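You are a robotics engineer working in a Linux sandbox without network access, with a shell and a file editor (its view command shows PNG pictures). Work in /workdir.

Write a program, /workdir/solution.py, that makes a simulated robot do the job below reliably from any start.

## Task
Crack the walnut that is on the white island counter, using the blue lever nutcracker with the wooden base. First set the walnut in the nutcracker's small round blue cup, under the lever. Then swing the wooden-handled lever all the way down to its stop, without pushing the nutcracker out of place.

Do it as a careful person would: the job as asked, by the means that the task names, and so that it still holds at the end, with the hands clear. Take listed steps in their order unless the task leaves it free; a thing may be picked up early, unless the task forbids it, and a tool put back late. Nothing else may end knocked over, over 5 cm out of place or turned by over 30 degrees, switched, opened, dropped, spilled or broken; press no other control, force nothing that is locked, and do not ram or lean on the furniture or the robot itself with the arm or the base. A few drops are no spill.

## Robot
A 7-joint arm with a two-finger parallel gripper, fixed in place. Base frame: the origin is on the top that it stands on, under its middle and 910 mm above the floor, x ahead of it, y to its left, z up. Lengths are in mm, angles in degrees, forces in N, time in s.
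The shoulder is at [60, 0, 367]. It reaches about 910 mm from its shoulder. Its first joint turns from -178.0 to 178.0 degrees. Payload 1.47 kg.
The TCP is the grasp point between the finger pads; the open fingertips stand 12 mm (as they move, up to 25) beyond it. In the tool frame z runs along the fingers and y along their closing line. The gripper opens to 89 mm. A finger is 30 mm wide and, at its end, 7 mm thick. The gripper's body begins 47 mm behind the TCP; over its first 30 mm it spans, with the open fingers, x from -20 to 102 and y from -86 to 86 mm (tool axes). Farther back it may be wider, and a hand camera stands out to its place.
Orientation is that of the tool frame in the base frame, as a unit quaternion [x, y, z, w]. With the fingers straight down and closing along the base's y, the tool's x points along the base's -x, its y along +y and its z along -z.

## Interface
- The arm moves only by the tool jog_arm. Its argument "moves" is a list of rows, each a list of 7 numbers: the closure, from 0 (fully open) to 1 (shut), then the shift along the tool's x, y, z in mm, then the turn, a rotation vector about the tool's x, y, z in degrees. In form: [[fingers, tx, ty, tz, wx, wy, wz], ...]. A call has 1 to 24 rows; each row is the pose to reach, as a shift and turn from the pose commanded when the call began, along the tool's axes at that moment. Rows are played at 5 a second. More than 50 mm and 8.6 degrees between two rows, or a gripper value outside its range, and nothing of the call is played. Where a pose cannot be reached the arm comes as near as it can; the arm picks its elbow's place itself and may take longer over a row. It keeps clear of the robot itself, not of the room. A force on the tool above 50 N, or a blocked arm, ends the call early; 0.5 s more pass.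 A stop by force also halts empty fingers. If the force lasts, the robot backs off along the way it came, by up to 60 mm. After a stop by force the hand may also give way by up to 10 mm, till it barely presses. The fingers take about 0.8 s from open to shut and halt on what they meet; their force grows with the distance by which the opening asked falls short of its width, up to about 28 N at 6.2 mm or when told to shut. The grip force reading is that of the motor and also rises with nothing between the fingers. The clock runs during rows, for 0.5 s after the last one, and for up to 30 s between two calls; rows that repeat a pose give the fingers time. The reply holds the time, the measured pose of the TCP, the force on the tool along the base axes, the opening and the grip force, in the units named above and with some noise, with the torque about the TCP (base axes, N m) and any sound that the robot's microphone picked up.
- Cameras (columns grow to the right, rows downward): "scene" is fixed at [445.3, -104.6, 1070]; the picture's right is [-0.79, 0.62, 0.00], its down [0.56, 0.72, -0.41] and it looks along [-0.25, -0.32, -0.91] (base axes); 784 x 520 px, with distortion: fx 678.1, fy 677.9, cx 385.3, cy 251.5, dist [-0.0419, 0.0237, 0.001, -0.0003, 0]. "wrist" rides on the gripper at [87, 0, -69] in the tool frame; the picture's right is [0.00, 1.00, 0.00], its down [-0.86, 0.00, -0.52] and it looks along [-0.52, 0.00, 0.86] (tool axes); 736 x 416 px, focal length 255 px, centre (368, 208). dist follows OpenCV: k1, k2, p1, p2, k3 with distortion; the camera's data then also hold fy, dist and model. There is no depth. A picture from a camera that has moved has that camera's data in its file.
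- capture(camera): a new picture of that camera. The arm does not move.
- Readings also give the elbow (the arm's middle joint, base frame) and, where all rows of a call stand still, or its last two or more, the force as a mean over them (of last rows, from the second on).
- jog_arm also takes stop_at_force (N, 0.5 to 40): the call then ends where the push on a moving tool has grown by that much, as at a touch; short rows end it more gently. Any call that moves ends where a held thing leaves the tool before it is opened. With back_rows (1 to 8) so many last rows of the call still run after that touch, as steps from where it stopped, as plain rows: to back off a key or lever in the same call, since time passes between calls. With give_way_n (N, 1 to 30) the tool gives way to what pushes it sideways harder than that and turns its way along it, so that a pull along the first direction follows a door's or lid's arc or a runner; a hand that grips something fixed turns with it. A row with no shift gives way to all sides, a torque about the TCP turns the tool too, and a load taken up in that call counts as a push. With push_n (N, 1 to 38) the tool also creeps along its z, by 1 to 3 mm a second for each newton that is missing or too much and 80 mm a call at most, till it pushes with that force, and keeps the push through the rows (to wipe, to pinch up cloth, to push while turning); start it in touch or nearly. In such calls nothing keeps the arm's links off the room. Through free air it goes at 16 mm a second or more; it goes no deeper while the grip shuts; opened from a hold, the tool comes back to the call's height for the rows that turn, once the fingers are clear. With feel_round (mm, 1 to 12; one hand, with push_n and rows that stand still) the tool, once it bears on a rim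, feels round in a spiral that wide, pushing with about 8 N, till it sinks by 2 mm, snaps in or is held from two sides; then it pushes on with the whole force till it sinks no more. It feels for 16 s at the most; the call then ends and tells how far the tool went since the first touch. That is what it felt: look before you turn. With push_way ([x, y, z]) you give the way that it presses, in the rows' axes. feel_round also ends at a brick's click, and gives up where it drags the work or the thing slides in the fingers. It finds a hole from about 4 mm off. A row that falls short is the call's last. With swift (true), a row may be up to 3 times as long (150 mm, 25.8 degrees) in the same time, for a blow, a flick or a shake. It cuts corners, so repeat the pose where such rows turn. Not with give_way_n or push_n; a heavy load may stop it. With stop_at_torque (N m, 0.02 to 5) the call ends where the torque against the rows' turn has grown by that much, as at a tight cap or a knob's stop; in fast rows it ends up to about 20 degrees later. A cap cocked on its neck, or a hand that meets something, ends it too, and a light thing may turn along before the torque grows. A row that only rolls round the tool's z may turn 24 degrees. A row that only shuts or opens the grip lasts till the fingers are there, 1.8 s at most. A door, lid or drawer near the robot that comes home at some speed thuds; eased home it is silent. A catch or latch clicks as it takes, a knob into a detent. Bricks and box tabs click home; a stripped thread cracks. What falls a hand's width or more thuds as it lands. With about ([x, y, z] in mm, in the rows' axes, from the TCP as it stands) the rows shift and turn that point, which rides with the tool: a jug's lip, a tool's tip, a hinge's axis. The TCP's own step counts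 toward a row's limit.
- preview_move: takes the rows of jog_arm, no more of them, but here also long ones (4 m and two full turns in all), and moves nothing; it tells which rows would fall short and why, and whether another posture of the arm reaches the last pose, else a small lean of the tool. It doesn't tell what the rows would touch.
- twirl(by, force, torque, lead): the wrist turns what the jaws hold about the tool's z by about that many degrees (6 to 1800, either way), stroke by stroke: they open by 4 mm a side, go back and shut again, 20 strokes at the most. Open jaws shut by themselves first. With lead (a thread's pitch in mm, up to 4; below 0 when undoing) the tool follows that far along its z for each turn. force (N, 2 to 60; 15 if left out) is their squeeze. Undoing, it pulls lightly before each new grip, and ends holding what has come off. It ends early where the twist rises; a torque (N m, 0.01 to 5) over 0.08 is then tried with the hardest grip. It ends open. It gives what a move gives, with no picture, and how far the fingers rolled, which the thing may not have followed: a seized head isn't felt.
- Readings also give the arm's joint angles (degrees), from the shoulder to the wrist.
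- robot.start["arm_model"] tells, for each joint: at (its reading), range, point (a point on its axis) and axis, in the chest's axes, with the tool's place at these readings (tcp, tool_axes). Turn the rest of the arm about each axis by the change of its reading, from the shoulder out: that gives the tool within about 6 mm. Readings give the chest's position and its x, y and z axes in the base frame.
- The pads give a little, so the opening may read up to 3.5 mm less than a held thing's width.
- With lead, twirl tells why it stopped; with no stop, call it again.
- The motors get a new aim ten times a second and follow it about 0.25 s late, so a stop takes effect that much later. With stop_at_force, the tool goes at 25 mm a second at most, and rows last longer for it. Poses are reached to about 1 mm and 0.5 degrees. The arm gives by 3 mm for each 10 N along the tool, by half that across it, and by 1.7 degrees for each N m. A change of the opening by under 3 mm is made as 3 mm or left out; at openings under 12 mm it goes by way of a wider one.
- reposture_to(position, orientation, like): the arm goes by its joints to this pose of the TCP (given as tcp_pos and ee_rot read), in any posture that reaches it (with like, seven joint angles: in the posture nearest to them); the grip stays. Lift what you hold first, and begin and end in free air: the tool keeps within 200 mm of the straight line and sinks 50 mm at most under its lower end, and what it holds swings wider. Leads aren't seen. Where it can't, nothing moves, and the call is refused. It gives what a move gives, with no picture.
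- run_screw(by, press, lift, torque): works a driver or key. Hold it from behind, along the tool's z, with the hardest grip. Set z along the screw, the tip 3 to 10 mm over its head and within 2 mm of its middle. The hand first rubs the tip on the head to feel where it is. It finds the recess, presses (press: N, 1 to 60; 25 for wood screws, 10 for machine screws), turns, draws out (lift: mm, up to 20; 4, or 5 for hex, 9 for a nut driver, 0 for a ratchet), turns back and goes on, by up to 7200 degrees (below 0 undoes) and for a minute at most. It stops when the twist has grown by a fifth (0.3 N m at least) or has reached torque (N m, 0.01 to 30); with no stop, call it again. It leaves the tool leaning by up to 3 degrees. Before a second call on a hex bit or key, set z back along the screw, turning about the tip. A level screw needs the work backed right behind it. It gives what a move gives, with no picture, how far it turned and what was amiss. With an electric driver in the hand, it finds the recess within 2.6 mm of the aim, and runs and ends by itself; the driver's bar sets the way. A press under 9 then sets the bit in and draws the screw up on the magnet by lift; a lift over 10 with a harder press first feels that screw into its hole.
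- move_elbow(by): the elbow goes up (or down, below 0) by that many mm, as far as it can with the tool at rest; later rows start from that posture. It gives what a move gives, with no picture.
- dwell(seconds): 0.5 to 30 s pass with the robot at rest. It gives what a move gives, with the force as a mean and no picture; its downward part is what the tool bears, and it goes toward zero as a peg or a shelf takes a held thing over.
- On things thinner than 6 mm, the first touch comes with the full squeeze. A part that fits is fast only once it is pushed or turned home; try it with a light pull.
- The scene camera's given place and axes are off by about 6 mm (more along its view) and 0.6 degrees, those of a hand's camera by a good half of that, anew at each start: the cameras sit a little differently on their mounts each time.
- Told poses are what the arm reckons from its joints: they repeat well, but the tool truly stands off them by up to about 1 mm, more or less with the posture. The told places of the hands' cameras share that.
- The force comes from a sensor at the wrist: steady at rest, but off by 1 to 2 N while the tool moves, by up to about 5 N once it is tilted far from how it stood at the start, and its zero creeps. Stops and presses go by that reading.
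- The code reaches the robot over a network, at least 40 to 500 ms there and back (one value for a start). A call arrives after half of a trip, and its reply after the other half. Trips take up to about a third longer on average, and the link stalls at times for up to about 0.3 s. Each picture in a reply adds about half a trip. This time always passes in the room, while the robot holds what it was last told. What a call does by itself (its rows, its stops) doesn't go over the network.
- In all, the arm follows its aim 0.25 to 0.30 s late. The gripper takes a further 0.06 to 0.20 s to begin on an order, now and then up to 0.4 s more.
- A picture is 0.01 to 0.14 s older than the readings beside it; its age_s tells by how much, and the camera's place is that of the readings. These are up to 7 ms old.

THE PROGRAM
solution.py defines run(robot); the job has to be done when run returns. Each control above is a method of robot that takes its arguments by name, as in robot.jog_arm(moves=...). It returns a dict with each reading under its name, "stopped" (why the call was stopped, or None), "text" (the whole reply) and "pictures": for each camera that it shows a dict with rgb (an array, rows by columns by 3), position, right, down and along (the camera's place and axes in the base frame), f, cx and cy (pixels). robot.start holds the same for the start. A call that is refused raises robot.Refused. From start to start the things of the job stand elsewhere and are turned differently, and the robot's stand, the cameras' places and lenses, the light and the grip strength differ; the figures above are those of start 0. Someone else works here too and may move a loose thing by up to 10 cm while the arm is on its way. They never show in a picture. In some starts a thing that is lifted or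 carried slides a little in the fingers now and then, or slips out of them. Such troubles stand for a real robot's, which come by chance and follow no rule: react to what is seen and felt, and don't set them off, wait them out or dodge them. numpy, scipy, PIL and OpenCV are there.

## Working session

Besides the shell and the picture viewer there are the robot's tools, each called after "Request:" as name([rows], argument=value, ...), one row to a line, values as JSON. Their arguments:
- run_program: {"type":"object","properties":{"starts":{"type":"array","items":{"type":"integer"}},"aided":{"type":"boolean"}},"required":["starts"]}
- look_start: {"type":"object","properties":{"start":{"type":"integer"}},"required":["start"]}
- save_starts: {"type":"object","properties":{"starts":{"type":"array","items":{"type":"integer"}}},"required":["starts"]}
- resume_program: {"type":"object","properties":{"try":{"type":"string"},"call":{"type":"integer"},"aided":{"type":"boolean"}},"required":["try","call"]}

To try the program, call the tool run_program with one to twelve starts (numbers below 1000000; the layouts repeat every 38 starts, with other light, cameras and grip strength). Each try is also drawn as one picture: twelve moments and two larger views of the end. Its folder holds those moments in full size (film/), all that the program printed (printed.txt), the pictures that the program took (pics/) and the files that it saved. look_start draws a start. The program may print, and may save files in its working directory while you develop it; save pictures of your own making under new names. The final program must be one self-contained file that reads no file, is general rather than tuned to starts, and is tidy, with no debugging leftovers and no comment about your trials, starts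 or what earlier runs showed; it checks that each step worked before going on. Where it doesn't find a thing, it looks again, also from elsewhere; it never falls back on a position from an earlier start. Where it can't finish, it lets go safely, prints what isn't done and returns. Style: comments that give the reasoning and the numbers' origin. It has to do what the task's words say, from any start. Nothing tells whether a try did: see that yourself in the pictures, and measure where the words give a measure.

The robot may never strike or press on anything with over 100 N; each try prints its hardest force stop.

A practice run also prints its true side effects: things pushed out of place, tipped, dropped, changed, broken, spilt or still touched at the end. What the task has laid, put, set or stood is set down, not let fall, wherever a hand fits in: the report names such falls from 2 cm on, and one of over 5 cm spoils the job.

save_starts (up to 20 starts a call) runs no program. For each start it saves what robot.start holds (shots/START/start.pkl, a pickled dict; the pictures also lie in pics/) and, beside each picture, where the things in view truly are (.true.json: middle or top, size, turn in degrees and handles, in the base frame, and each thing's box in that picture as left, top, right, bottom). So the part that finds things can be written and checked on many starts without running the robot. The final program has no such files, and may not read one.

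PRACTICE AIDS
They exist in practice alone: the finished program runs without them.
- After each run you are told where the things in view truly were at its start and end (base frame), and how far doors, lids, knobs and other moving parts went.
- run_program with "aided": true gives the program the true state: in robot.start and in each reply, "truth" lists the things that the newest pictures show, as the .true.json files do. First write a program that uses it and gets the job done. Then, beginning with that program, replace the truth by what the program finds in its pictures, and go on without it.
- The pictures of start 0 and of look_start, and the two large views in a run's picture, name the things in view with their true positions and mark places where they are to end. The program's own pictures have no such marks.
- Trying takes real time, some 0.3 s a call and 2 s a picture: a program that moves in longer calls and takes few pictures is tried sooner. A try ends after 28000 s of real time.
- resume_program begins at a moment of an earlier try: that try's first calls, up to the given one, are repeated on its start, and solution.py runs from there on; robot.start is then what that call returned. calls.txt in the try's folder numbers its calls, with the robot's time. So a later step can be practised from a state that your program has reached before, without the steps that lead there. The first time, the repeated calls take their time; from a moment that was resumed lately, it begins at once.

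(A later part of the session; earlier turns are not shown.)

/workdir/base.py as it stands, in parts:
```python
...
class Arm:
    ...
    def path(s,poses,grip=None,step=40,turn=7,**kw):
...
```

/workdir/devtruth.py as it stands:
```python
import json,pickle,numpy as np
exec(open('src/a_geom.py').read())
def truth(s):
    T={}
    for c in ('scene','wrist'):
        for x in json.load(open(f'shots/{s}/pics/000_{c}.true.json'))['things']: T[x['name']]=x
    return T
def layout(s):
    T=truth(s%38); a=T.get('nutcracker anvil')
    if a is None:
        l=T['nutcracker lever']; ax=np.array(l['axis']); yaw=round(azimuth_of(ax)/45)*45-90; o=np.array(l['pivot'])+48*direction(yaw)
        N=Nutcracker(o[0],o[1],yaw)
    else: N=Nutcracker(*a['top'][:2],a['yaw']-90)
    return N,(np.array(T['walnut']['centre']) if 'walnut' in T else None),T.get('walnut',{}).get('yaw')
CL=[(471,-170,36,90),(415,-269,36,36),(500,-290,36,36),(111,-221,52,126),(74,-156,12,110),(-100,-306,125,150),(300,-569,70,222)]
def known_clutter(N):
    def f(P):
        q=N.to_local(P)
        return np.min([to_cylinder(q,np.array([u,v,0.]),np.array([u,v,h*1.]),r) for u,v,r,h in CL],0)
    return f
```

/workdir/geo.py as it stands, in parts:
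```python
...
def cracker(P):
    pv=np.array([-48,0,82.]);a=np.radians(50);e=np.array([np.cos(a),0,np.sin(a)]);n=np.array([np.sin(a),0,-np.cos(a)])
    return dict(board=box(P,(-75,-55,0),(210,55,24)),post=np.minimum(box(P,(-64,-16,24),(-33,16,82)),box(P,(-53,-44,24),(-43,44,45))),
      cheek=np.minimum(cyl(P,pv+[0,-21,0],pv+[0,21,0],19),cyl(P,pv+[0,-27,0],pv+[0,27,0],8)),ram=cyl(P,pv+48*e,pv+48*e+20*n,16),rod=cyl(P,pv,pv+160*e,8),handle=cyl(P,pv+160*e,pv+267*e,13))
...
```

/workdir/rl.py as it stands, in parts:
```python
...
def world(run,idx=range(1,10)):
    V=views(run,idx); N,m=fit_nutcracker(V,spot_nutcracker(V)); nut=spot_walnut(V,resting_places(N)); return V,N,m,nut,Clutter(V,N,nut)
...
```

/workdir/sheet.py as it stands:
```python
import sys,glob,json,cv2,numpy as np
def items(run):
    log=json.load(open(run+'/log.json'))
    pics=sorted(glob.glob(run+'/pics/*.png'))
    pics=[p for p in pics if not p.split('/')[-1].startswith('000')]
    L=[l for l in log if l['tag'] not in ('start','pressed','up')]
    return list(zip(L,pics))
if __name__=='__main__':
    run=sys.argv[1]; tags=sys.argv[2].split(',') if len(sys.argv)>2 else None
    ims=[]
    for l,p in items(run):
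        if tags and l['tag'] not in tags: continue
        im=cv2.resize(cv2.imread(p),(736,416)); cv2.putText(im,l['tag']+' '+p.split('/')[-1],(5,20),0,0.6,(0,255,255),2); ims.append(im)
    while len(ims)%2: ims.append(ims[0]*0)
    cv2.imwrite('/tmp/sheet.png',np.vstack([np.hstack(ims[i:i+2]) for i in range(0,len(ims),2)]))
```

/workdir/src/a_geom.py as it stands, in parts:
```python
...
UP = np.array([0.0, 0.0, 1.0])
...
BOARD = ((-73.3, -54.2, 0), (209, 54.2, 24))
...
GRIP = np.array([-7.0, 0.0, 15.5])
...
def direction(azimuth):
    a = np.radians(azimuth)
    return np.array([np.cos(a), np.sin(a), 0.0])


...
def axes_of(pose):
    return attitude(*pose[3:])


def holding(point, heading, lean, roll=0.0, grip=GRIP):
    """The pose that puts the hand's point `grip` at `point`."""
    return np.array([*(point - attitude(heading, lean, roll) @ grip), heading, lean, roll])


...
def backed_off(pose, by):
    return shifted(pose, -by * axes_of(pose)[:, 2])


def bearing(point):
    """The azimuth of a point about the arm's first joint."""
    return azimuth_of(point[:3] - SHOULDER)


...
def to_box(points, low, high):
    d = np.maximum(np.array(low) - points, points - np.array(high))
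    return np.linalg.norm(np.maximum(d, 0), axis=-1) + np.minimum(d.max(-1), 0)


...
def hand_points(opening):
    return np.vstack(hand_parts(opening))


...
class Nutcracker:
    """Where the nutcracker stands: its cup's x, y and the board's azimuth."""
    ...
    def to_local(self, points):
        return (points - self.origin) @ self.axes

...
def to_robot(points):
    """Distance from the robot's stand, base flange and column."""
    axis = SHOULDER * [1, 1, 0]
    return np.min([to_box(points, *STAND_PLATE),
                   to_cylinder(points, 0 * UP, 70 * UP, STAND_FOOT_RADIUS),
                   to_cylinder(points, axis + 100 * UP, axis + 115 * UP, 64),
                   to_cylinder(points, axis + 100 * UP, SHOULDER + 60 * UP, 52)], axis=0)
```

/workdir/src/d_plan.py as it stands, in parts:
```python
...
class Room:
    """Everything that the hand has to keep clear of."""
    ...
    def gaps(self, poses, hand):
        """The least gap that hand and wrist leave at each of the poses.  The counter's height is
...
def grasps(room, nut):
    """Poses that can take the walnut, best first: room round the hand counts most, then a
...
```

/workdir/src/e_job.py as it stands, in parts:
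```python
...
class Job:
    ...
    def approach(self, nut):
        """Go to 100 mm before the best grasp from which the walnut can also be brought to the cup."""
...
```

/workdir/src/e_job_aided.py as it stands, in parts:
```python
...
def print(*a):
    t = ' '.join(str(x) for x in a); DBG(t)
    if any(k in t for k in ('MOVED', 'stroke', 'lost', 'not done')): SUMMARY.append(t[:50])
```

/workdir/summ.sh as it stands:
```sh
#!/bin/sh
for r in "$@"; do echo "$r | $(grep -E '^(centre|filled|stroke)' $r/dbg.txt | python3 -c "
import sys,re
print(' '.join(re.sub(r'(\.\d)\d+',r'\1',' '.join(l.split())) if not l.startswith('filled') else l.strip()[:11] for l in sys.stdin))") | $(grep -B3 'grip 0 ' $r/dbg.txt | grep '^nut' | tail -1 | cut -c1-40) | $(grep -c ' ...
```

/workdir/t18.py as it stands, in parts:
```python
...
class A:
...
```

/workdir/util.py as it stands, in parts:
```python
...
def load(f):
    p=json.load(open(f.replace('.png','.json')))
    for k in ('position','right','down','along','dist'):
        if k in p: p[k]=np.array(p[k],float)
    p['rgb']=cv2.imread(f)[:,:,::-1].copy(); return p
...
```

```bash
cd /workdir && for s in 42 45 46 54 59; do echo $s; grep -E "^(true (centre|crack)|centre)" runs/026_start$s/dbg.txt | cut -c1-60; grep -B3 'grip 0 ' runs/026_start$s/dbg.txt | grep -E "^(nut|true)" | cut -c1-70; done;  grep -v "survey" runs/026_start42/dbg.txt | sed -n 18,130p | grep -v " 400\.\| 399\.\| 42[01]\.\| 419\." | cut -c1-150
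```

```text
42
true centre_over [28.0, -598.0, 63.0] 149.0 {'name': 'walnut
centre [  1.7   0.7 -62. ] 0.3333333333333333
true crack [35.0, -596.0, 48.0] 157.0 {'name': 'walnut', 'ce
true crack [20179.0, -74017.0, -100907.0] 156.0 {'name': 'wa
true walnut_near [35.0, -596.0, 48.0] 157.0 {'name': 'walnut', 'centre
nut [(0.78, [37.0, -598.0, 47.0])]
45
true centre_over [447.0, -402.0, 62.0] -66.0 {'name': 'walnu
centre [  0.2  -1.1 -62. ] 0.3541666666666667
true crack [452.0, -402.0, 47.0] -64.0 {'name': 'walnut', 'c
true crack [66625.0, -38016.0, -100895.0] -64.0 {'name': 'wa
true walnut_near [452.0, -402.0, 47.0] -64.0 {'name': 'walnut', 'centr
nut [(0.86, [452.0, -399.0, 47.0])]
46
true centre_over [446.0, -402.0, 62.0] -97.0 {'name': 'walnu
centre [ -2.3  -1.5 -62. ] 0.3541666666666667
true crack [447.0, -403.0, 47.0] -97.0 {'name': 'walnut', 'c
true crack [66609.0, -38042.0, -100895.0] -97.0 {'name': 'wa
true walnut_near [447.0, -403.0, 47.0] -97.0 {'name': 'walnut', 'centr
nut [(0.94, [449.0, -404.0, 47.0])]
54
true centre_over [445.0, -405.0, 63.0] 97.0 {'name': 'walnut
centre [ -1.3   0.3 -62. ] 0.375
true crack [443.0, -405.0, 47.0] 98.0 {'name': 'walnut', 'ce
true crack [66609.0, -38042.0, -100895.0] 98.0 {'name': 'wal
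true walnut_near [443.0, -405.0, 47.0] 98.0 {'name': 'walnut', 'centre
nut [(0.98, [442.0, -405.0, 47.0])]
59
true centre_over [30.0, -652.0, 62.0] 142.0 {'name': 'walnut
centre [  3.9   0.2 -62. ] 0.3958333333333333
true crack [33.0, -656.0, 47.0] 142.0 {'name': 'walnut', 'ce
true crack [20198.0, -74050.0, -100895.0] 142.0 {'name': 'wa
true walnut_near [33.0, -656.0, 47.0] 142.0 {'name': 'walnut', 'centre
nut [(0.98, [33.0, -657.0, 47.0])]
 -2.0000e-01  2.2000e-01 -0.0000e+00] 957 0.82
nut [(1.0, [77.0, -158.0, 15.0]), (0.27, [-10.0, -615.0, 39.0]), (0.23, [69.0, -614.0, 39.0])]
   grip 52.0 51.8 [0.2, 0.0, -0.1]
grasps [(18.5, 22.7, 140, 55), (18.4, 23.0, 145, 55), (18.2, 23.0, 150, 55), (18.0, 21.9, 135, 60), (17.9, 23.5, 140, 60), (17.8, 23.6, 145, 60)]
  route [[-6.0, -461.0, 74.0, -76.0, 68.0, 15.0]]
   preview every row is in reach
   at [-229.1 -329.3  209.3] [ 0.  -0.3  0.4] [-16.  55.   0.] [-154, 32, 4, 102, 34, 90, -148] E 0 [0.3, 0.1, 0.1] 51.8  
   at [  26.3 -233.2   87. ] [-0.   0.1  0. ] [56. 55.  0.] [-128, 33, 18, 129, 3, 72, -167] E -5 [-0.1, 0.3, -0.7] 51.8  
## look 10 walnut_near 61.1
true walnut_near [77.0, -159.0, 15.0] -134.0 {'name': 'walnut', 'centre': [77.0, -159.0, 15.0], 'size': [38.0, 33.0, 30.0], 'yaw': -134.0, 'tilt': 0, 
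nut [(1.0, [78.0, -159.0, 15.0])]
   at [  57.8 -189.7   49.3] [ 0.3  0.3 -0.4] [56. 55.  0.] [-128, 36, 19, 138, 3, 61, -166] E -6 [0.3, 1.0, -0.6] 51.8  
## look 11 walnut_near 65.0
true walnut_near [1.0, -182.0, 15.0] -139.0 {'name': 'walnut', 'centre': [1.0, -182.0, 15.0], 'size': [38.0, 33.0, 30.0], 'yaw': -139.0, 'tilt': 0, 'f
nut []
nut []
   at [  28.  -234.6   87. ] [ 0.3 -0.5  0. ] [56. 55.  0.] [-128, 33, 18, 130, 3, 72, -166] E -4 [0.3, 0.6, -0.3] 51.8  
## look 12 walnut_near 67.1
true walnut_near [1.0, -182.0, 15.0] -139.0 {'name': 'walnut', 'centre': [1.0, -182.0, 15.0], 'size': [38.0, 33.0, 30.0], 'yaw': -139.0, 'tilt': 0, 'f
nut []
nut []
   preview every row is in reach
   at [  39.9 -398.7  460. ] [0.2 0.8 0. ] [-93.  15.   0.] [-96, -27, 2, 126, 1, 67, -1] E 0 [0.1, -0.7, 0.0] 51.8  
spot 0.72 [0.72 1.   1.   1.   1.  ]
spot 0.72 [0.91 0.81 1.   0.99 1.  ]
fit [ 2.9540e+01 -5.9854e+02  8.9780e+01 -2.7000e-01 -1.3300e+00  1.9500e+00
 -1.4000e-01  2.4000e-01  2.0000e-02] 945 0.83
nut [(1.0, [1.0, -181.0, 15.0]), (0.3, [-10.0, -614.0, 39.0]), (0.2, [68.0, -614.0, 39.0])]
   grip 52.0 51.8 [0.1, -0.2, -0.3]
grasps [(19.2, 21.7, -110, 55), (18.8, 22.6, -130, 55), (18.6, 23.0, -135, 55), (18.6, 23.6, -110, 60), (18.5, 23.0, -140, 55), (18.4, 20.2, 145, 55)]
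  route [[66.0, -461.0, 74.0, -104.0, 68.0, -15.0]]
   preview every row is in reach
   at [-166.1 -324.4  305.1] [ 0.  -0.   0.4] [-235.   55.    0.] [-96, 15, -7, 112, -36, 96, 143] E -1 [-0.2, -0.1, -0.4] 51.8  
   at [  72.4 -236.6   87.2] [-0.1  0.2  0.2] [-218.   55.    0.] [-75, 30, 9, 134, -28, 72, 176] E -2 [-0.3, 0.0, -0.2] 51.8  
## look 23 walnut_near 130.1
true walnut_near [1.0, -182.0, 15.0] -139.0 {'name': 'walnut', 'centre': [1.0, -182.0, 15.0], 'size': [38.0, 33.0, 30.0], 'yaw': -139.0, 'tilt': 0, 'f
nut [(1.0, [2.0, -181.0, 15.0])]
   at [  30.8 -203.5   49.5] [-0.4  0.5  0. ] [-218.   55.    0.] [-70, 33, -2, 142, -31, 60, 176] E 0 [-0.2, -0.3, -0.2] 51.8  
## look 24 walnut_near 133.8
true walnut_near [1.0, -182.0, 15.0] -139.0 {'name': 'walnut', 'centre': [1.0, -182.0, 15.0], 'size': [38.0, 33.0, 30.0], 'yaw': -139.0, 'tilt': 0, 'f
nut [(1.0, [1.0, -181.0, 15.0])]
   at [   8.7 -186.7   29.8] [-0.   0.   0.2] [-218.   55.    0.] [-66, 36, -8, 144, -32, 53, 176] E -1 [-0.1, -0.2, -0.2] 51.8  
   grip 15.0 37.4 [-0.4, -0.1, -0.1]
   at [  37.2 -208.    60.4] [-0.1  0.9 -0. ] [-218.   55.    0.] [-61, 31, -9, 142, -25, 60, 171] E -1 [-0.1, 0.1, -0.7] 37.4  
  route [[66.0, -461.0, 74.0, -104.0, 68.0, -15.0]]
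   preview every row is in reach
   at [  45.4 -280.    64.5] [-20.7 181.5  -9.6] [-104.   68.  -15.] [-52, 33, -8, 140, -48, 60, 165] E 2 [-0.4, -0.4, 0.2] 14.8 stopped in row 6: the
   preview every row is in reach
   at [  20.7 -567.2  397.6] [ 1.1 -0.9  0.3] [-177.    5.    0.] [-77, 18, -18, 83, 1, 79, 82] E -2 [-0.2, 0.1, 0.0] 14.8  
   at [  39.8 -398.9  459.9] [ 0.1  0.6 -0.1] [-93.  15.   0.] [-89, -27, -3, 125, -2, 67, 2] E 0 [0.4, -0.3, 0.2] 14.8  
spot 0.71 [0.71 1.   1.   1.   1.  ]
spot 0.76 [0.93 0.83 1.   1.   0.99]
fit [ 2.9700e+01 -5.9876e+02  8.9810e+01 -4.8000e-01 -1.4400e+00  1.9500e+00
 -1.5000e-01  2.6000e-01 -2.0000e-02] 894 0.82
nut [(1.0, [65.0, -257.0, 15.0]), (0.23, [-9.0, -614.0, 39.0]), (0.25, [70.0, -613.0, 39.0])]
   grip 52.0 51.8 [0.2, -0.4, -0.5]
grasps [(20.0, 23.0, 80, 55), (19.9, 23.0, 75, 55), (19.9, 23.0, 85, 55), (19.8, 23.0, 90, 55), (19.6, 23.0, 95, 55), (19.5, 23.0, 100, 55)]
  route [[-6.0, -461.0, 74.0, -76.0, 68.0, 15.0]]
   preview every row is in reach
   at [-212.7 -305.4  190.6] [0.5 0.2 0.2] [-22.  55.   0.] [-155, 28, 2, 113, 38, 84, -151] E 0 [0.3, -0.2, 0.1] 51.8  
   at [ -24.4 -243.    87. ] [0.  0.3 0. ] [-9. 55.  0.] [-148, 26, 8, 144, 42, 61, -168] E -2 [0.3, -0.3, -0.3] 51.8  
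## look 35 walnut_near 212.0
true walnut_near [65.0, -259.0, 16.0] -136.0 {'name': 'walnut', 'centre': [65.0, -259.0, 16.0], 'size': [38.0, 33.0, 30.0], 'yaw': -136.0, 'tilt': 110
nut [(1.0, [67.0, -258.0, 15.0])]
   at [  30.5 -251.9   50.1] [0.4 0.8 0.4] [-9. 55.  0.] [-146, 32, 14, 147, 51, 51, -172] E -3 [0.2, -0.2, 0.1] 51.8  
## look 36 walnut_near 215.8
true walnut_near [65.0, -259.0, 16.0] -136.0 {'name': 'walnut', 'centre': [65.0, -259.0, 16.0], 'size': [38.0, 33.0, 30.0], 'yaw': -136.0, 'tilt': 110
nut [(1.0, [67.0, -259.0, 15.0])]
   at [  58.1 -257.9   29.1] [ 0.4  0.1 -0.1] [-9. 55.  0.] [-144, 37, 17, 147, 56, 46, -176] E -6 [0.3, 0.1, 0.1] 51.8  
   grip 15.0 36.0 [0.2, 0.1, 0.0]
   at [  22.2 -251.    61. ] [0.5 0.5 0.6] [-9. 55.  0.] [-146, 29, 13, 147, 49, 53, -171] E -3 [0.3, 0.2, -0.1] 36.0  
  route [[-6.0, -461.0, 74.0, -76.0, 68.0, 15.0]]
   preview every row is in reach
```

View /workdir/runs/026_start48/film.png

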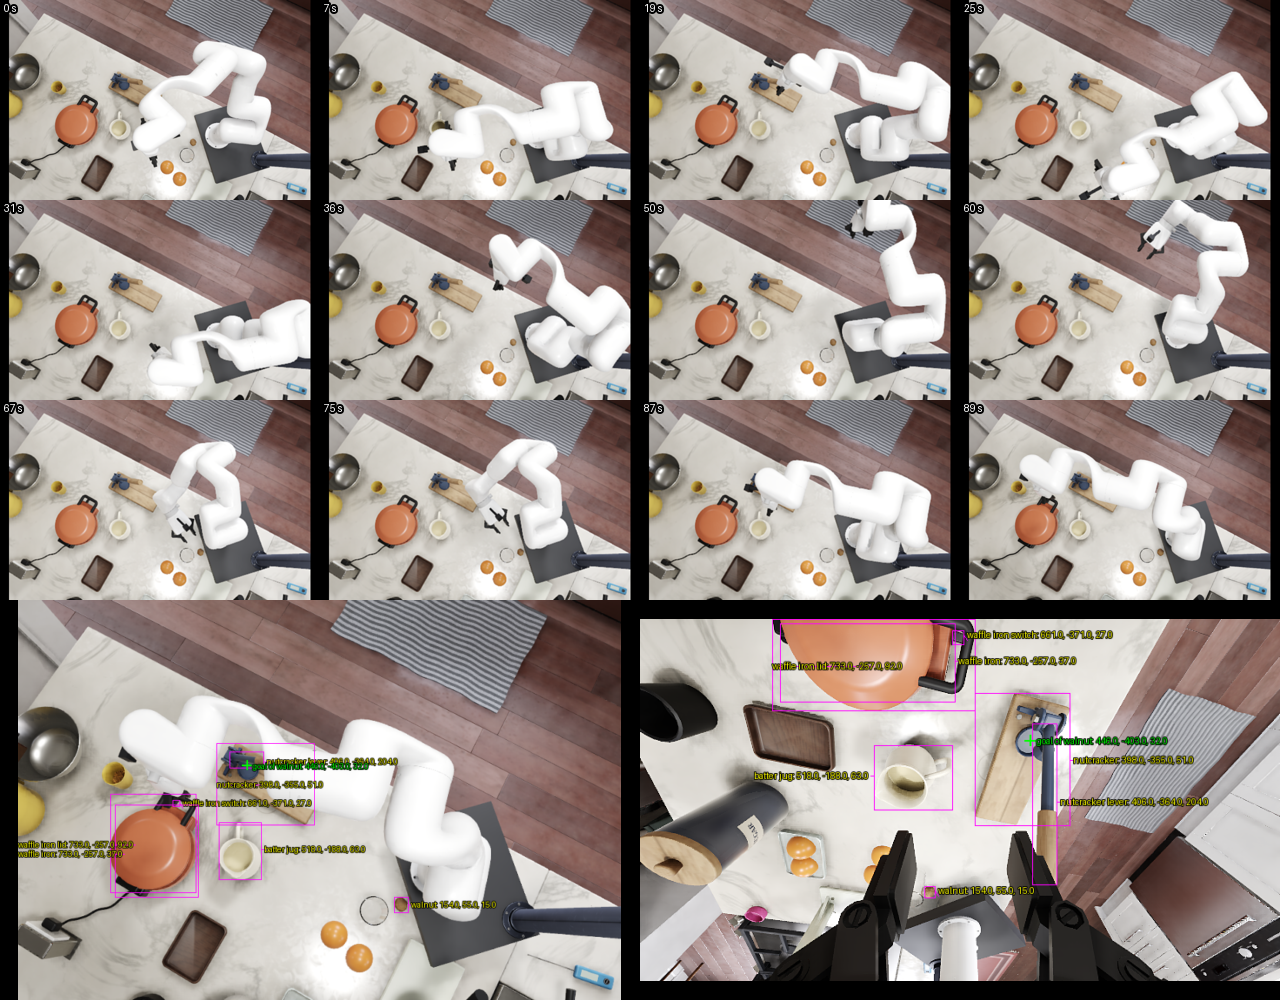

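Request:
run_program(starts=[64,65,66,67,68,69,70,71,72,73,74,75])

```text
start 64: the program ran to its end; ended at 230 s after 112 calls; force stops 0; side effects: none; picture: runs/027_start64/film.png
truly, at the start (base frame, mm): walnut middle [233.0, -112.0, 15.0], turned -113.0 degrees; nutcracker anvil top [446.0, -403.0, 32.0], turned -135.0 degrees; nutcracker lever middle [406.0, -364.0, 204.0], turned to -0.0 degrees (shut 0.0, open 55.0)
truly, at the end (base frame, mm): nutcracker anvil top [446.0, -403.0, 32.0], turned -135.0 degrees; nutcracker lever middle [406.0, -364.0, 204.0], turned to -0.0 degrees (shut 0.0, open 55.0); nutcracker middle [398.0, -355.0, 51.0], turned -135.0 degrees; batter jug middle [518.0, -188.0, 63.0], turned -105.0 degrees
truly, parts that move: nutcracker lever turns from 0 (shut) to 55 (open) degrees: -0 at the start, -0 to 55 on the way, -0 at the end; waffle iron lid turns from 0 (shut) to 102 (open) degrees: -0 at the start, -0 to -0 on the way, -0 at the end; citrus press lever turns from 0 (shut) to 55 (open) degrees: -0 at the start, -0 to -0 on the way, -0 at the end; napkin drawer slides from 0 (shut) to 316 (open) mm: 0 at the start, 0 to 0 on the way, 0 at the end; cookie mold drawer slides from 0 (shut) to 316 (open) mm: 0 at the start, 0 to 0 on the way, 0 at the end; waffle iron switch turns from 0 (shut) to 44 (open) degrees: -0 at the start, -0 to -0 on the way, -0 at the end
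The walnut is cracked: the lever has been down to its stop.

start 65: the program ran to its end; ended at 150 s after 72 calls; force stops 0; side effects: none; picture: runs/027_start65/film.png
truly, at the start (base frame, mm): walnut middle [203.0, -367.0, 15.0], turned -33.0 degrees; nutcracker anvil top [481.0, -438.0, 32.0], turned -135.0 degrees; nutcracker lever middle [442.0, -399.0, 204.0], turned to -0.0 degrees (shut 0.0, open 55.0)
truly, at the end (base frame, mm): nutcracker anvil top [481.0, -438.0, 32.0], turned -135.0 degrees; nutcracker lever middle [442.0, -399.0, 204.0], turned to -0.0 degrees (shut 0.0, open 55.0); nutcracker middle [433.0, -391.0, 51.0], turned -135.0 degrees; batter jug middle [554.0, -224.0, 63.0], turned -105.0 degrees
truly, parts that move: nutcracker lever turns from 0 (shut) to 55 (open) degrees: -0 at the start, -0 to 55 on the way, -0 at the end; citrus press lever turns from 0 (shut) to 55 (open) degrees: -0 at the start, -0 to -0 on the way, -0 at the end; napkin drawer slides from 0 (shut) to 316 (open) mm: 0 at the start, 0 to 0 on the way, 0 at the end; cookie mold drawer slides from 0 (shut) to 316 (open) mm: 0 at the start, 0 to 0 on the way, 0 at the end; waffle iron switch turns from 0 (shut) to 44 (open) degrees: -0 at the start, -0 to -0 on the way, -0 at the end; waffle iron lid turns from 0 (shut) to 102 (open) degrees: -0 at the start, -0 to -0 on the way, -0 at the end
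The walnut is cracked: the lever has been down to its stop.

start 66: the program ran to its end; ended at 133 s after 73 calls; force stops 0; side effects: none; picture: runs/027_start66/film.png
truly, at the start (base frame, mm): walnut middle [104.0, -242.0, 15.0], turned -88.0 degrees; nutcracker anvil top [446.0, -403.0, 32.0], turned -135.0 degrees; nutcracker lever middle [406.0, -364.0, 204.0], turned to -0.0 degrees (shut 0.0, open 55.0)
truly, at the end (base frame, mm): nutcracker anvil top [446.0, -403.0, 32.0], turned -135.0 degrees; nutcracker lever middle [406.0, -364.0, 204.0], turned to -0.0 degrees (shut 0.0, open 55.0); nutcracker middle [398.0, -355.0, 51.0], turned -135.0 degrees; batter jug middle [518.0, -188.0, 63.0], turned -105.0 degrees
truly, parts that move: nutcracker lever turns from 0 (shut) to 55 (open) degrees: -0 at the start, -0 to 55 on the way, -0 at the end; waffle iron lid turns from 0 (shut) to 102 (open) degrees: -0 at the start, -0 to -0 on the way, -0 at the end; citrus press lever turns from 0 (shut) to 55 (open) degrees: -0 at the start, -0 to -0 on the way, -0 at the end; cookie mold drawer slides from 0 (shut) to 316 (open) mm: 0 at the start, 0 to 0 on the way, 0 at the end; napkin drawer slides from 0 (shut) to 316 (open) mm: 0 at the start, 0 to 0 on the way, 0 at the end; waffle iron switch turns from 0 (shut) to 44 (open) degrees: -0 at the start, -0 to -0 on the way, -0 at the end
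The walnut is cracked: the lever has been down to its stop.

start 67: the program ran to its end; ended at 138 s after 73 calls; force stops 0; side effects: none; picture: runs/027_start67/film.png
truly, at the start (base frame, mm): walnut middle [201.0, -247.0, 15.0], turned -156.0 degrees; nutcracker anvil top [481.0, -438.0, 32.0], turned -135.0 degrees; nutcracker lever middle [442.0, -399.0, 204.0], turned to -0.0 degrees (shut 0.0, open 55.0)
truly, at the end (base frame, mm): nutcracker anvil top [481.0, -438.0, 32.0], turned -135.0 degrees; nutcracker lever middle [442.0, -399.0, 204.0], turned to -0.0 degrees (shut 0.0, open 55.0); nutcracker middle [433.0, -391.0, 51.0], turned -135.0 degrees; batter jug middle [554.0, -224.0, 63.0], turned -105.0 degrees
truly, parts that move: nutcracker lever turns from 0 (shut) to 55 (open) degrees: -0 at the start, -0 to 55 on the way, -0 at the end; citrus press lever turns from 0 (shut) to 55 (open) degrees: -0 at the start, -0 to -0 on the way, -0 at the end; cookie mold drawer slides from 0 (shut) to 316 (open) mm: 0 at the start, 0 to 0 on the way, 0 at the end; napkin drawer slides from 0 (shut) to 316 (open) mm: 0 at the start, 0 to 0 on the way, 0 at the end; ramekin drawer slides from 0 (shut) to 316 (open) mm: 0 at the start, 0 to 0 on the way, 0 at the end; waffle iron switch turns from 0 (shut) to 44 (open) degrees: -0 at the start, -0 to -0 on the way, -0 at the end; waffle iron lid turns from 0 (shut) to 102 (open) degrees: -0 at the start, -0 to -0 on the way, -0 at the end
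The walnut is cracked: the lever has been down to its stop.

start 68: the program ran to its end; ended at 173 s after 73 calls; force stops 0; side effects: none; picture: runs/027_start68/film.png
truly, at the start (base frame, mm): walnut middle [304.0, -117.0, 15.0], turned -104.0 degrees; nutcracker anvil top [481.0, -438.0, 32.0], turned -135.0 degrees; nutcracker lever middle [442.0, -399.0, 204.0], turned to -0.0 degrees (shut 0.0, open 55.0); citrus press lever middle [229.0, 257.0, 339.0], turned to -0.0 degrees (shut 0.0, open 55.0); canister lid middle [672.0, 177.0, 202.0], turned -45.0 degrees
truly, at the end (base frame, mm): nutcracker anvil top [481.0, -438.0, 32.0], turned -135.0 degrees; nutcracker lever middle [442.0, -399.0, 204.0], turned to -0.0 degrees (shut 0.0, open 55.0); nutcracker middle [433.0, -391.0, 51.0], turned -135.0 degrees; batter jug middle [554.0, -224.0, 63.0], turned -105.0 degrees
truly, parts that move: nutcracker lever turns from 0 (shut) to 55 (open) degrees: -0 at the start, -0 to 55 on the way, -0 at the end; citrus press lever turns from 0 (shut) to 55 (open) degrees: -0 at the start, -0 to -0 on the way, -0 at the end; cookie mold drawer slides from 0 (shut) to 316 (open) mm: 0 at the start, 0 to 0 on the way, 0 at the end; napkin drawer slides from 0 (shut) to 316 (open) mm: 0 at the start, 0 to 0 on the way, 0 at the end; waffle iron switch turns from 0 (shut) to 44 (open) degrees: -0 at the start, -0 to -0 on the way, -0 at the end; waffle iron lid turns from 0 (shut) to 102 (open) degrees: -0 at the start, -0 to -0 on the way, -0 at the end
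The walnut is cracked: the lever has been down to its stop.

start 69: the program ran to its end; ended at 145 s after 73 calls; force stops 0; side effects: none; picture: runs/027_start69/film.png
truly, at the start (base frame, mm): walnut middle [286.0, -148.0, 15.0], turned -122.0 degrees; nutcracker anvil top [446.0, -403.0, 32.0], turned -135.0 degrees; nutcracker lever middle [406.0, -364.0, 204.0], turned to -0.0 degrees (shut 0.0, open 55.0)
truly, at the end (base frame, mm): nutcracker anvil top [446.0, -403.0, 32.0], turned -135.0 degrees; nutcracker lever middle [406.0, -364.0, 204.0], turned to -0.0 degrees (shut 0.0, open 55.0); nutcracker middle [398.0, -355.0, 51.0], turned -135.0 degrees; batter jug middle [518.0, -188.0, 63.0], turned -105.0 degrees
truly, parts that move: nutcracker lever turns from 0 (shut) to 55 (open) degrees: -0 at the start, -0 to 55 on the way, -0 at the end; waffle iron lid turns from 0 (shut) to 102 (open) degrees: -0 at the start, -0 to -0 on the way, -0 at the end; citrus press lever turns from 0 (shut) to 55 (open) degrees: -0 at the start, -0 to -0 on the way, -0 at the end; napkin drawer slides from 0 (shut) to 316 (open) mm: 0 at the start, 0 to 0 on the way, 0 at the end; cookie mold drawer slides from 0 (shut) to 316 (open) mm: 0 at the start, 0 to 0 on the way, 0 at the end; waffle iron switch turns from 0 (shut) to 44 (open) degrees: -0 at the start, -0 to -0 on the way, -0 at the end
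The walnut is cracked: the lever has been down to its stop.

start 70: the program ran to its end; ended at 160 s after 81 calls; force stops 0; side effects: none; picture: runs/027_start70/film.png
truly, at the start (base frame, mm): walnut middle [93.0, -170.0, 15.0], turned -145.0 degrees; nutcracker anvil top [481.0, -438.0, 32.0], turned -135.0 degrees; nutcracker lever middle [442.0, -399.0, 204.0], turned to -0.0 degrees (shut 0.0, open 55.0)
truly, at the end (base frame, mm): nutcracker anvil top [481.0, -438.0, 32.0], turned -135.0 degrees; nutcracker lever middle [442.0, -399.0, 204.0], turned to -0.0 degrees (shut 0.0, open 55.0); nutcracker middle [433.0, -391.0, 51.0], turned -135.0 degrees; batter jug middle [554.0, -224.0, 63.0], turned -105.0 degrees
truly, parts that move: nutcracker lever turns from 0 (shut) to 55 (open) degrees: -0 at the start, -0 to 55 on the way, -0 at the end; citrus press lever turns from 0 (shut) to 55 (open) degrees: -0 at the start, -0 to -0 on the way, -0 at the end; cookie mold drawer slides from 0 (shut) to 316 (open) mm: 0 at the start, 0 to 0 on the way, 0 at the end; ramekin drawer slides from 0 (shut) to 316 (open) mm: 0 at the start, 0 to 0 on the way, 0 at the end; napkin drawer slides from 0 (shut) to 316 (open) mm: 0 at the start, 0 to 0 on the way, 0 at the end; waffle iron switch turns from 0 (shut) to 44 (open) degrees: -0 at the start, -0 to -0 on the way, -0 at the end; waffle iron lid turns from 0 (shut) to 102 (open) degrees: -0 at the start, -0 to -0 on the way, -0 at the end
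The walnut is cracked: the lever has been down to its stop.

start 71: the program ran to its end; ended at 160 s after 75 calls; force stops 0; side effects: none; picture: runs/027_start71/film.png
truly, at the start (base frame, mm): walnut middle [165.0, -24.0, 15.0], turned 171.0 degrees; nutcracker anvil top [446.0, -403.0, 32.0], turned -135.0 degrees; nutcracker lever middle [406.0, -364.0, 204.0], turned to -0.0 degrees (shut 0.0, open 55.0)
truly, at the end (base frame, mm): nutcracker anvil top [446.0, -403.0, 32.0], turned -135.0 degrees; nutcracker lever middle [406.0, -364.0, 204.0], turned to -0.0 degrees (shut 0.0, open 55.0); nutcracker middle [398.0, -355.0, 51.0], turned -135.0 degrees; batter jug middle [518.0, -188.0, 63.0], turned -105.0 degrees
truly, parts that move: nutcracker lever turns from 0 (shut) to 55 (open) degrees: -0 at the start, -0 to 55 on the way, -0 at the end; waffle iron lid turns from 0 (shut) to 102 (open) degrees: -0 at the start, -0 to -0 on the way, -0 at the end; citrus press lever turns from 0 (shut) to 55 (open) degrees: -0 at the start, -0 to -0 on the way, -0 at the end; napkin drawer slides from 0 (shut) to 316 (open) mm: 0 at the start, 0 to 0 on the way, 0 at the end; cookie mold drawer slides from 0 (shut) to 316 (open) mm: 0 at the start, 0 to 0 on the way, 0 at the end; waffle iron switch turns from 0 (shut) to 44 (open) degrees: -0 at the start, -0 to -0 on the way, -0 at the end
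The walnut is cracked: the lever has been down to its stop.

start 72: the program ran to its end; ended at 166 s after 81 calls; force stops 0; side effects: none; picture: runs/027_start72/film.png
truly, at the start (base frame, mm): walnut middle [61.0, -191.0, 15.0], turned 111.0 degrees; nutcracker anvil top [446.0, -403.0, 32.0], turned -135.0 degrees; nutcracker lever middle [406.0, -364.0, 204.0], turned to -0.0 degrees (shut 0.0, open 55.0)
truly, at the end (base frame, mm): nutcracker anvil top [446.0, -403.0, 32.0], turned -135.0 degrees; nutcracker lever middle [406.0, -364.0, 204.0], turned to -0.0 degrees (shut 0.0, open 55.0); nutcracker middle [398.0, -355.0, 51.0], turned -135.0 degrees; batter jug middle [518.0, -188.0, 63.0], turned -105.0 degrees
truly, parts that move: nutcracker lever turns from 0 (shut) to 55 (open) degrees: -0 at the start, -0 to 55 on the way, -0 at the end; waffle iron lid turns from 0 (shut) to 102 (open) degrees: -0 at the start, -0 to -0 on the way, -0 at the end; citrus press lever turns from 0 (shut) to 55 (open) degrees: -0 at the start, -0 to -0 on the way, -0 at the end; cookie mold drawer slides from 0 (shut) to 316 (open) mm: 0 at the start, 0 to 0 on the way, 0 at the end; napkin drawer slides from 0 (shut) to 316 (open) mm: 0 at the start, 0 to 0 on the way, 0 at the end; ramekin drawer slides from 0 (shut) to 316 (open) mm: 0 at the start, 0 to 0 on the way, 0 at the end; waffle iron switch turns from 0 (shut) to 44 (open) degrees: -0 at the start, -0 to -0 on the way, -0 at the end
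The walnut is cracked: the lever has been down to its stop.

start 73: the program ran to its end; ended at 146 s after 73 calls; force stops 0; side effects: none; picture: runs/027_start73/film.png
truly, at the start (base frame, mm): walnut middle [180.0, -193.0, 15.0], turned -1.0 degrees; nutcracker anvil top [481.0, -438.0, 32.0], turned -135.0 degrees; nutcracker lever middle [442.0, -399.0, 204.0], turned to -0.0 degrees (shut 0.0, open 55.0)
truly, at the end (base frame, mm): nutcracker anvil top [481.0, -438.0, 32.0], turned -135.0 degrees; nutcracker lever middle [442.0, -399.0, 204.0], turned to -0.0 degrees (shut 0.0, open 55.0); nutcracker middle [433.0, -391.0, 51.0], turned -135.0 degrees; batter jug middle [554.0, -224.0, 63.0], turned -105.0 degrees
truly, parts that move: nutcracker lever turns from 0 (shut) to 55 (open) degrees: -0 at the start, -0 to 55 on the way, -0 at the end; citrus press lever turns from 0 (shut) to 55 (open) degrees: -0 at the start, -0 to -0 on the way, -0 at the end; cookie mold drawer slides from 0 (shut) to 316 (open) mm: 0 at the start, 0 to 0 on the way, 0 at the end; napkin drawer slides from 0 (shut) to 316 (open) mm: 0 at the start, 0 to 0 on the way, 0 at the end; waffle iron switch turns from 0 (shut) to 44 (open) degrees: -0 at the start, -0 to -0 on the way, -0 at the end; waffle iron lid turns from 0 (shut) to 102 (open) degrees: -0 at the start, -0 to -0 on the way, -0 at the end
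The walnut is cracked: the lever has been down to its stop.

start 74: the program ran to its end; ended at 138 s after 72 calls; force stops 0; side effects: none; picture: runs/027_start74/film.png
truly, at the start (base frame, mm): walnut middle [229.0, -378.0, 15.0], turned 153.0 degrees; nutcracker anvil top [446.0, -403.0, 32.0], turned -135.0 degrees; nutcracker lever middle [406.0, -364.0, 204.0], turned to -0.0 degrees (shut 0.0, open 55.0)
truly, at the end (base frame, mm): nutcracker anvil top [446.0, -403.0, 32.0], turned -135.0 degrees; nutcracker lever middle [406.0, -364.0, 204.0], turned to -0.0 degrees (shut 0.0, open 55.0); nutcracker middle [398.0, -355.0, 51.0], turned -135.0 degrees; batter jug middle [518.0, -188.0, 63.0], turned -105.0 degrees
truly, parts that move: nutcracker lever turns from 0 (shut) to 55 (open) degrees: -0 at the start, -0 to 55 on the way, -0 at the end; waffle iron lid turns from 0 (shut) to 102 (open) degrees: -0 at the start, -0 to -0 on the way, -0 at the end; citrus press lever turns from 0 (shut) to 55 (open) degrees: -0 at the start, -0 to -0 on the way, -0 at the end; napkin drawer slides from 0 (shut) to 316 (open) mm: 0 at the start, 0 to 0 on the way, 0 at the end; waffle iron switch turns from 0 (shut) to 44 (open) degrees: -0 at the start, -0 to -0 on the way, -0 at the end
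The walnut is cracked: the lever has been down to its stop.

start 75: the program ran to its end; ended at 144 s after 81 calls; force stops 0; side effects: none; picture: runs/027_start75/film.png
truly, at the start (base frame, mm): walnut middle [180.0, -323.0, 15.0], turned 133.0 degrees; nutcracker anvil top [446.0, -403.0, 32.0], turned -135.0 degrees; nutcracker lever middle [406.0, -364.0, 204.0], turned to -0.0 degrees (shut 0.0, open 55.0)
truly, at the end (base frame, mm): nutcracker anvil top [446.0, -403.0, 32.0], turned -135.0 degrees; nutcracker lever middle [406.0, -364.0, 204.0], turned to -0.0 degrees (shut 0.0, open 55.0); nutcracker middle [398.0, -355.0, 51.0], turned -135.0 degrees; batter jug middle [518.0, -188.0, 63.0], turned -105.0 degrees
truly, parts that move: nutcracker lever turns from 0 (shut) to 55 (open) degrees: -0 at the start, -0 to 55 on the way, -0 at the end; waffle iron lid turns from 0 (shut) to 102 (open) degrees: -0 at the start, -0 to -0 on the way, -0 at the end; citrus press lever turns from 0 (shut) to 55 (open) degrees: -0 at the start, -0 to -0 on the way, -0 at the end; napkin drawer slides from 0 (shut) to 316 (open) mm: 0 at the start, 0 to 0 on the way, 0 at the end; cookie mold drawer slides from 0 (shut) to 316 (open) mm: 0 at the start, 0 to 0 on the way, 0 at the end; waffle iron switch turns from 0 (shut) to 44 (open) degrees: -0 at the start, -0 to -0 on the way, -0 at the end
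The walnut is cracked: the lever has been down to its stop.
```

```bash
cd /workdir && ./summ.sh runs/027_* | sed 's/runs.0.._start//' | cut -c1-150; cat > t22.py <<'E'
import sys,glob,pickle,os
from rl import *
from devtruth import layout,known_clutter
from t18 import A,K
def run_of(l):
    for r in sorted(glob.glob('runs/02[3-9]_*')):
        if int(r.split('start')[1])%38==l and os.path.exists(r+'/log.json'): return r
def room_of(l):
    f=f'/tmp/room{l}.pkl'
    if not os.path.exists(f):
        V,N,m,nut,C=world(run_of(l) or run_of(2)); C.field=C.field.astype(np.float32); del C.raw; pickle.dump((N.place,C),open(f,'wb'))
    p,C=pickle.load(open(f,'rb')); return Room(Nutcracker(*p),C.distance)
def samples(l,n):
    N,w0,_=layout(l); N=Nutcracker(*N.place); rng=np.random.default_rng(l); kc=known_clutter(N); out=[]
    while len(out)<n:
        w=w0+rng.uniform(45,100)*direction(rng.uniform(0,360)); q=N.to_local(w); P=np.array([w,w+60*UP])
        if min(kc(w[None])[0],to_robot(P).min(),to_box(q,*BOARD))>18 and q[1]<215: out.append(w)
    return out
if __name__=='__main__':
    for l in range(int(sys.argv[1]),38,2):
        R=room_of(l)
        for w in samples(l,8):
            j=Job.__new__(Job); j.arm=A(bearing(R.cracker.origin)-54); j.kinematics=K; j.side=0; j.blocked=[]; j.room=R
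            try: g=j.approach(w); res='ok %d %d gap %.1f'%(g[3]-bearing(w),g[4],R.gaps([g],hand_points(52))[0])
            except Unfinished: res='FAIL %d'%len(grasps(R,w))
            print(l,w[:2].round(),R.cracker.to_local(w)[:2].round(),res,flush=True)
E
export OMP_NUM_THREADS=1; (timeout 2400 python3 t22.py 0 > /tmp/m0.txt 2>&1 & timeout 2400 python3 t22.py 1 > /tmp/m1.txt 2>&1; wait); cat /tmp/m0.txt /tmp/m1.txt | grep -v " ok " ; cat /tmp/m0.txt /tmp/m1.txt | wc -l
```

```text
64 | centre [ -1.2 0.9 -62. ] 0.4 filled 0.62 stroke -2.5 0.8 37.8 stroke -6.5 -4.7 19.5 filled 0.62 | nut [(0.96, [444.0, -401.0, 47.0])] | 30 looks 
65 | centre [ -0.2 0.6 -62. ] 0.3 filled 0.81 stroke -5.6 -1.8 34.3 stroke -6.5 -4.7 16.1 filled 0.75 | nut [(0.92, [483.0, -440.0, 47.0])] | 17 looks
66 | centre [ 1.3 0.9 -62. ] 0.4 filled 0.81 stroke -5.0 -1.8 34.5 stroke -6.5 -4.7 19.2 filled 0.75 | nut [(0.98, [445.0, -408.0, 47.0])] | 17 looks 
67 | centre [ 1.4 -0.5 -62. ] 0.3 filled 0.75 stroke -5.1 -1.7 35.5 stroke -6.5 -4.8 20.6 filled 0.75 | nut [(0.84, [491.0, -437.0, 47.0])] | 17 looks
68 | centre [ 0.2 1.3 -62. ] 0.3 filled 0.75 stroke -4.9 -1.5 35.8 stroke -6.5 -4.4 23.5 filled 0.68 | nut [(0.9, [489.0, -443.0, 47.0])] | 17 looks 1
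69 | centre [ 0.8 0.9 -62. ] 0.3 filled 0.75 stroke -5.1 -1.7 36.3 stroke -6.5 -4.8 20.1 filled 0.68 | nut [(0.96, [447.0, -405.0, 47.0])] | 17 looks 
70 | centre [ -1.1 2.9 -62. ] 0.3 filled 0.87 stroke -4.9 -1.6 34.8 stroke -6.5 -4.7 18.6 filled 0.87 | nut [(0.98, [483.0, -440.0, 47.0])] | 20 looks
71 | centre [ 1.8 1.1 -62. ] 0.3 filled 0.62 stroke -4.9 -1.6 37.9 stroke -6.5 -4.8 16.8 filled 0.62 | nut [(0.8, [440.0, -403.0, 47.0])] | 17 looks 1
72 | centre [ -0.4 0.5 -62. ] 0.4 filled 0.87 stroke -5.1 -1.9 37.1 stroke -6.5 -4.9 19.6 filled 0.87 | nut [(0.9, [449.0, -403.0, 47.0])] | 20 looks 
73 | centre [ -0.2 0.2 -62. ] 0.2 filled 0.93 stroke -5.0 -1.7 34.3 stroke -6.5 -4.8 18.4 filled 0.93 | nut [(0.93, [482.0, -436.0, 47.0])] | 17 looks
74 | centre [ -1.6 1.1 -62. ] 0.3 filled 0.81 stroke -4.9 -1.8 37.2 stroke -6.5 -4.8 19.0 filled 0.81 | nut [(1.0, [446.0, -405.0, 47.0])] | 17 looks 
75 | centre [ -1.7 0.4 -62. ] 0.4 filled 0.68 stroke -4.9 -1.7 36.8 stroke -6.5 -4.7 19.1 filled 0.68 | nut [(0.92, [446.0, -404.0, 47.0])] | 20 looks
Still running in the background as job /tmp/bash_jobs.1000/f4a81ede5a4f (pid 7001).
```

```bash
cat /tmp/m0.txt /tmp/m1.txt | grep -v " ok " ; cat /tmp/m0.txt /tmp/m1.txt | wc -l; cat /tmp/m0.txt /tmp/m1.txt | awk '/ ok /&&$NF<6'
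```

```text
12 [176.  54.] [ 514. -130.] FAIL 0
12 [165.  41.] [ 512. -114.] FAIL 0
20 [220. -15.] [ 486. -115.] FAIL 0
20 [219.  -8.] [ 491. -118.] FAIL 0
20 [205.  36.] [ 532. -139.] FAIL 0
20 [167.  44.] [ 565. -118.] FAIL 0
33 [162.  71.] [ 535. -134.] FAIL 0
33 [165.  33.] [ 506. -108.] FAIL 0
304
16 [238. -10.] [ 424. -131.] ok 100 55 gap 5.9
20 [215. -46.] [467. -89.] ok 110 55 gap 5.7
20 [155.  38.] [ 569. -105.] ok -170 35 gap 0.8
20 [255. -39.] [ 444. -122.] ok 85 55 gap 5.2
25 [175. -17.] [516. -82.] ok 125 65 gap 5.5
25 [167.  -8.] [528. -83.] ok 120 65 gap 3.3
25 [202.  -9.] [ 503. -106.] ok 100 65 gap 0.2
33 [221.  -6.] [ 439. -121.] ok 90 55 gap 3.0
```

```bash
cd /workdir && cat > t23.py <<'E'
import sys
from t22 import *
cases=[(10,154,55),(12,176,54),(12,165,41),(33,162,71),(33,165,33),(20,220,-15),(20,205,36),(20,167,44)]
for l,x,y in cases[int(sys.argv[1])::2]:
    R=room_of(l); w=np.array([x,y,15.]); T=Room(R.cracker,lambda P:2*known_clutter(Nutcracker(*layout(l)[0].place))(P))
    kc=known_clutter(Nutcracker(*layout(l)[0].place)); T=Room(R.cracker,lambda P:2*kc(P))
    for op in (52,45):
        hand=hand_points(op)[::2]; res=[]
        for lean in (20,35,45,55,65,72):
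          for roll in (-45,-30,-15,0,15,30,45):
            P=[holding(w,h,lean,roll,GRIP+[0,0,dz]) for h in range(60,300,6) for dz in (0,5)]
            g=T.gaps(P,hand)
            for p,gg in zip(P,g):
                if gg>-6: res.append((min(gg,*T.gaps([backed_off(p,d) for d in (25,55,100)],hand)),R.gaps([p],hand)[0],p))
        res.sort(key=lambda e:-e[0]); print(l,x,y,op,[(round(a,1),round(b,1),int(p[3]),int(p[4]),int(p[5])) for a,b,p in [(float(a),float(b),p) for a,b,p in res[:4]]],flush=True)
E
export OMP_NUM_THREADS=1; (python3 t23.py 0 > /tmp/n0.txt 2>&1 & python3 t23.py 1 > /tmp/n1.txt 2>&1; wait); cat /tmp/n0.txt /tmp/n1.txt; grep -E "^(grasps|nut)" runs/026_start48/dbg.txt | cut -c1-200
```

```text
10 154 55 52 [(1.6, -4.5, 216, 20, 45), (1.0, -4.5, 210, 20, 30), (1.0, -6.2, 204, 20, 30), (0.9, -3.2, 222, 20, 45)]
10 154 55 45 [(1.6, -4.5, 216, 20, 45), (1.0, -4.5, 210, 20, 30), (1.0, -6.2, 204, 20, 30), (0.9, -3.2, 222, 20, 45)]
12 165 41 52 [(0.6, -4.5, 222, 20, 45), (0.1, -6.5, 216, 20, 45), (0.1, -4.5, 228, 20, 45), (-1.9, -6.4, 204, 20, 30)]
12 165 41 45 [(0.6, -4.5, 222, 20, 45), (0.1, -6.5, 216, 20, 45), (0.1, -4.5, 228, 20, 45), (-1.9, -6.4, 204, 20, 30)]
33 165 33 52 [(-1.0, -5.3, 222, 20, 45), (-2.5, -5.5, 216, 20, 45), (-2.5, -39.2, 174, 20, -45), (-3.3, 0.2, 108, 65, -15)]
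33 165 33 45 [(0.1, 1.5, 108, 65, -15), (-1.0, -5.3, 222, 20, 45), (-2.4, -0.1, 114, 65, -15), (-2.5, -5.5, 216, 20, 45)]
20 205 36 52 [(2.6, 0.0, 288, 35, -30), (0.5, -0.6, 282, 35, -30), (0.0, -3.8, 204, 20, 45), (-0.1, -4.5, 126, 20, -45)]
20 205 36 45 [(2.6, 0.7, 288, 35, -30), (1.9, -1.1, 276, 35, -45), (1.9, -1.2, 282, 35, -45), (1.7, 1.5, 288, 35, -45)]
12 176 54 52 [(-35.7, -3.3, 288, 20, -45), (-45.8, -3.3, 294, 20, -45)]
12 176 54 45 [(-45.8, -3.3, 294, 20, -45)]
33 162 71 52 [(6.3, -3.2, 210, 20, 45), (5.9, -1.6, 216, 20, 45), (4.7, -0.2, 222, 20, 45), (4.5, -4.5, 204, 20, 45)]
33 162 71 45 [(6.3, -3.2, 210, 20, 45), (5.9, -1.6, 216, 20, 45), (4.7, -0.2, 222, 20, 45), (4.5, -4.5, 204, 20, 45)]
20 220 -15 52 [(0.8, 0.8, 66, 35, 30), (0.8, 0.8, 72, 35, 30), (0.6, 0.7, 78, 35, 30), (0.3, 0.6, 66, 35, 15)]
20 220 -15 45 [(1.6, 1.5, 66, 35, 30), (1.6, 1.4, 72, 35, 30), (-0.9, -0.8, 60, 35, 15), (-1.2, 1.3, 60, 35, 15)]
20 167 44 52 [(7.8, -2.3, 240, 65, 0), (6.1, 1.8, 198, 20, 45), (6.0, 3.0, 204, 20, 45), (5.7, -2.4, 240, 65, 0)]
20 167 44 45 [(8.6, -2.3, 240, 65, 0), (6.1, 1.8, 198, 20, 45), (6.0, 3.0, 204, 20, 45), (5.5, 3.5, 210, 20, 45)]
nut [(1.0, [176.0, -4.0, 15.0]), (0.33, [430.0, -444.0, 39.0])]
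grasps [(0.5, 2.7, 115, 65), (0.4, 1.5, 125, 55), (0.4, 1.4, 120, 55), (0.2, 1.6, 135, 55), (0.1, 1.4, 130, 55), (-0.0, 1.6, 120, 60)]
nut [(1.0, [176.0, -4.0, 15.0])]
nut []
nut [(1.0, [155.0, 55.0, 15.0])]
nut []
nut [(1.0, [155.0, 54.0, 15.0])]
grasps []
```

```bash
cd /workdir && cat > t24.py <<'E'
import sys
from t22 import *
cases=[(10,154,55),(12,176,54),(12,165,41),(33,162,71),(33,165,33),(20,220,-15),(20,205,36),(20,167,44),(20,219,-8)]
for l,x,y in cases[int(sys.argv[1])::2]:
    R=room_of(l); w=np.array([x,y,15.]); kc=known_clutter(Nutcracker(*layout(l)[0].place))
    for give in (5,10,15,20,30):
        j=Job.__new__(Job); j.arm=A(bearing(R.cracker.origin)-54); j.kinematics=K; j.side=0; j.blocked=[]; j.room=Room(R.cracker,lambda P:R.clutter(P)+give)
        try:
            g=j.approach(w); P=hand_points(52)@axes_of(g).T+g[:3]; d=kc(P)
            print(l,x,y,'give',give,'ok',g[3:].round(),'true clutter gap %.1f at z %d'%(d.min(),P[d.argmin(),2]),'stand %.1f'%to_robot(P).min(),flush=True); break
        except Unfinished: pass
    else: print(l,x,y,'none')
E
export OMP_NUM_THREADS=1; (python3 t24.py 0 > /tmp/n0.txt 2>&1 & python3 t24.py 1 > /tmp/n1.txt 2>&1; wait); cat /tmp/n0.txt /tmp/n1.txt
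```

```text
10 154 55 give 20 ok [-170.   35.    0.] true clutter gap -18.2 at z 71 stand 12.7
12 165 41 give 15 ok [116.  65.   0.] true clutter gap -17.5 at z 49 stand 2.1
33 165 33 give 5 ok [112.  65.   0.] true clutter gap -7.0 at z 49 stand 0.3
20 205 36 give 5 ok [-101.   55.    0.] true clutter gap -10.0 at z 29 stand 6.3
20 219 -8 give 10 ok [87. 55.  0.] true clutter gap -19.3 at z 29 stand 7.2
12 176 54 give 20 ok [115.  60.   0.] true clutter gap -34.3 at z 50 stand 3.8
33 162 71 give 15 ok [-125.   55.    0.] true clutter gap -20.6 at z 58 stand 0.2
20 220 -15 give 5 ok [85. 65.  0.] true clutter gap -13.3 at z 32 stand 12.5
20 167 44 give 5 ok [-123.   55.    0.] true clutter gap -3.6 at z 65 stand 1.6
```

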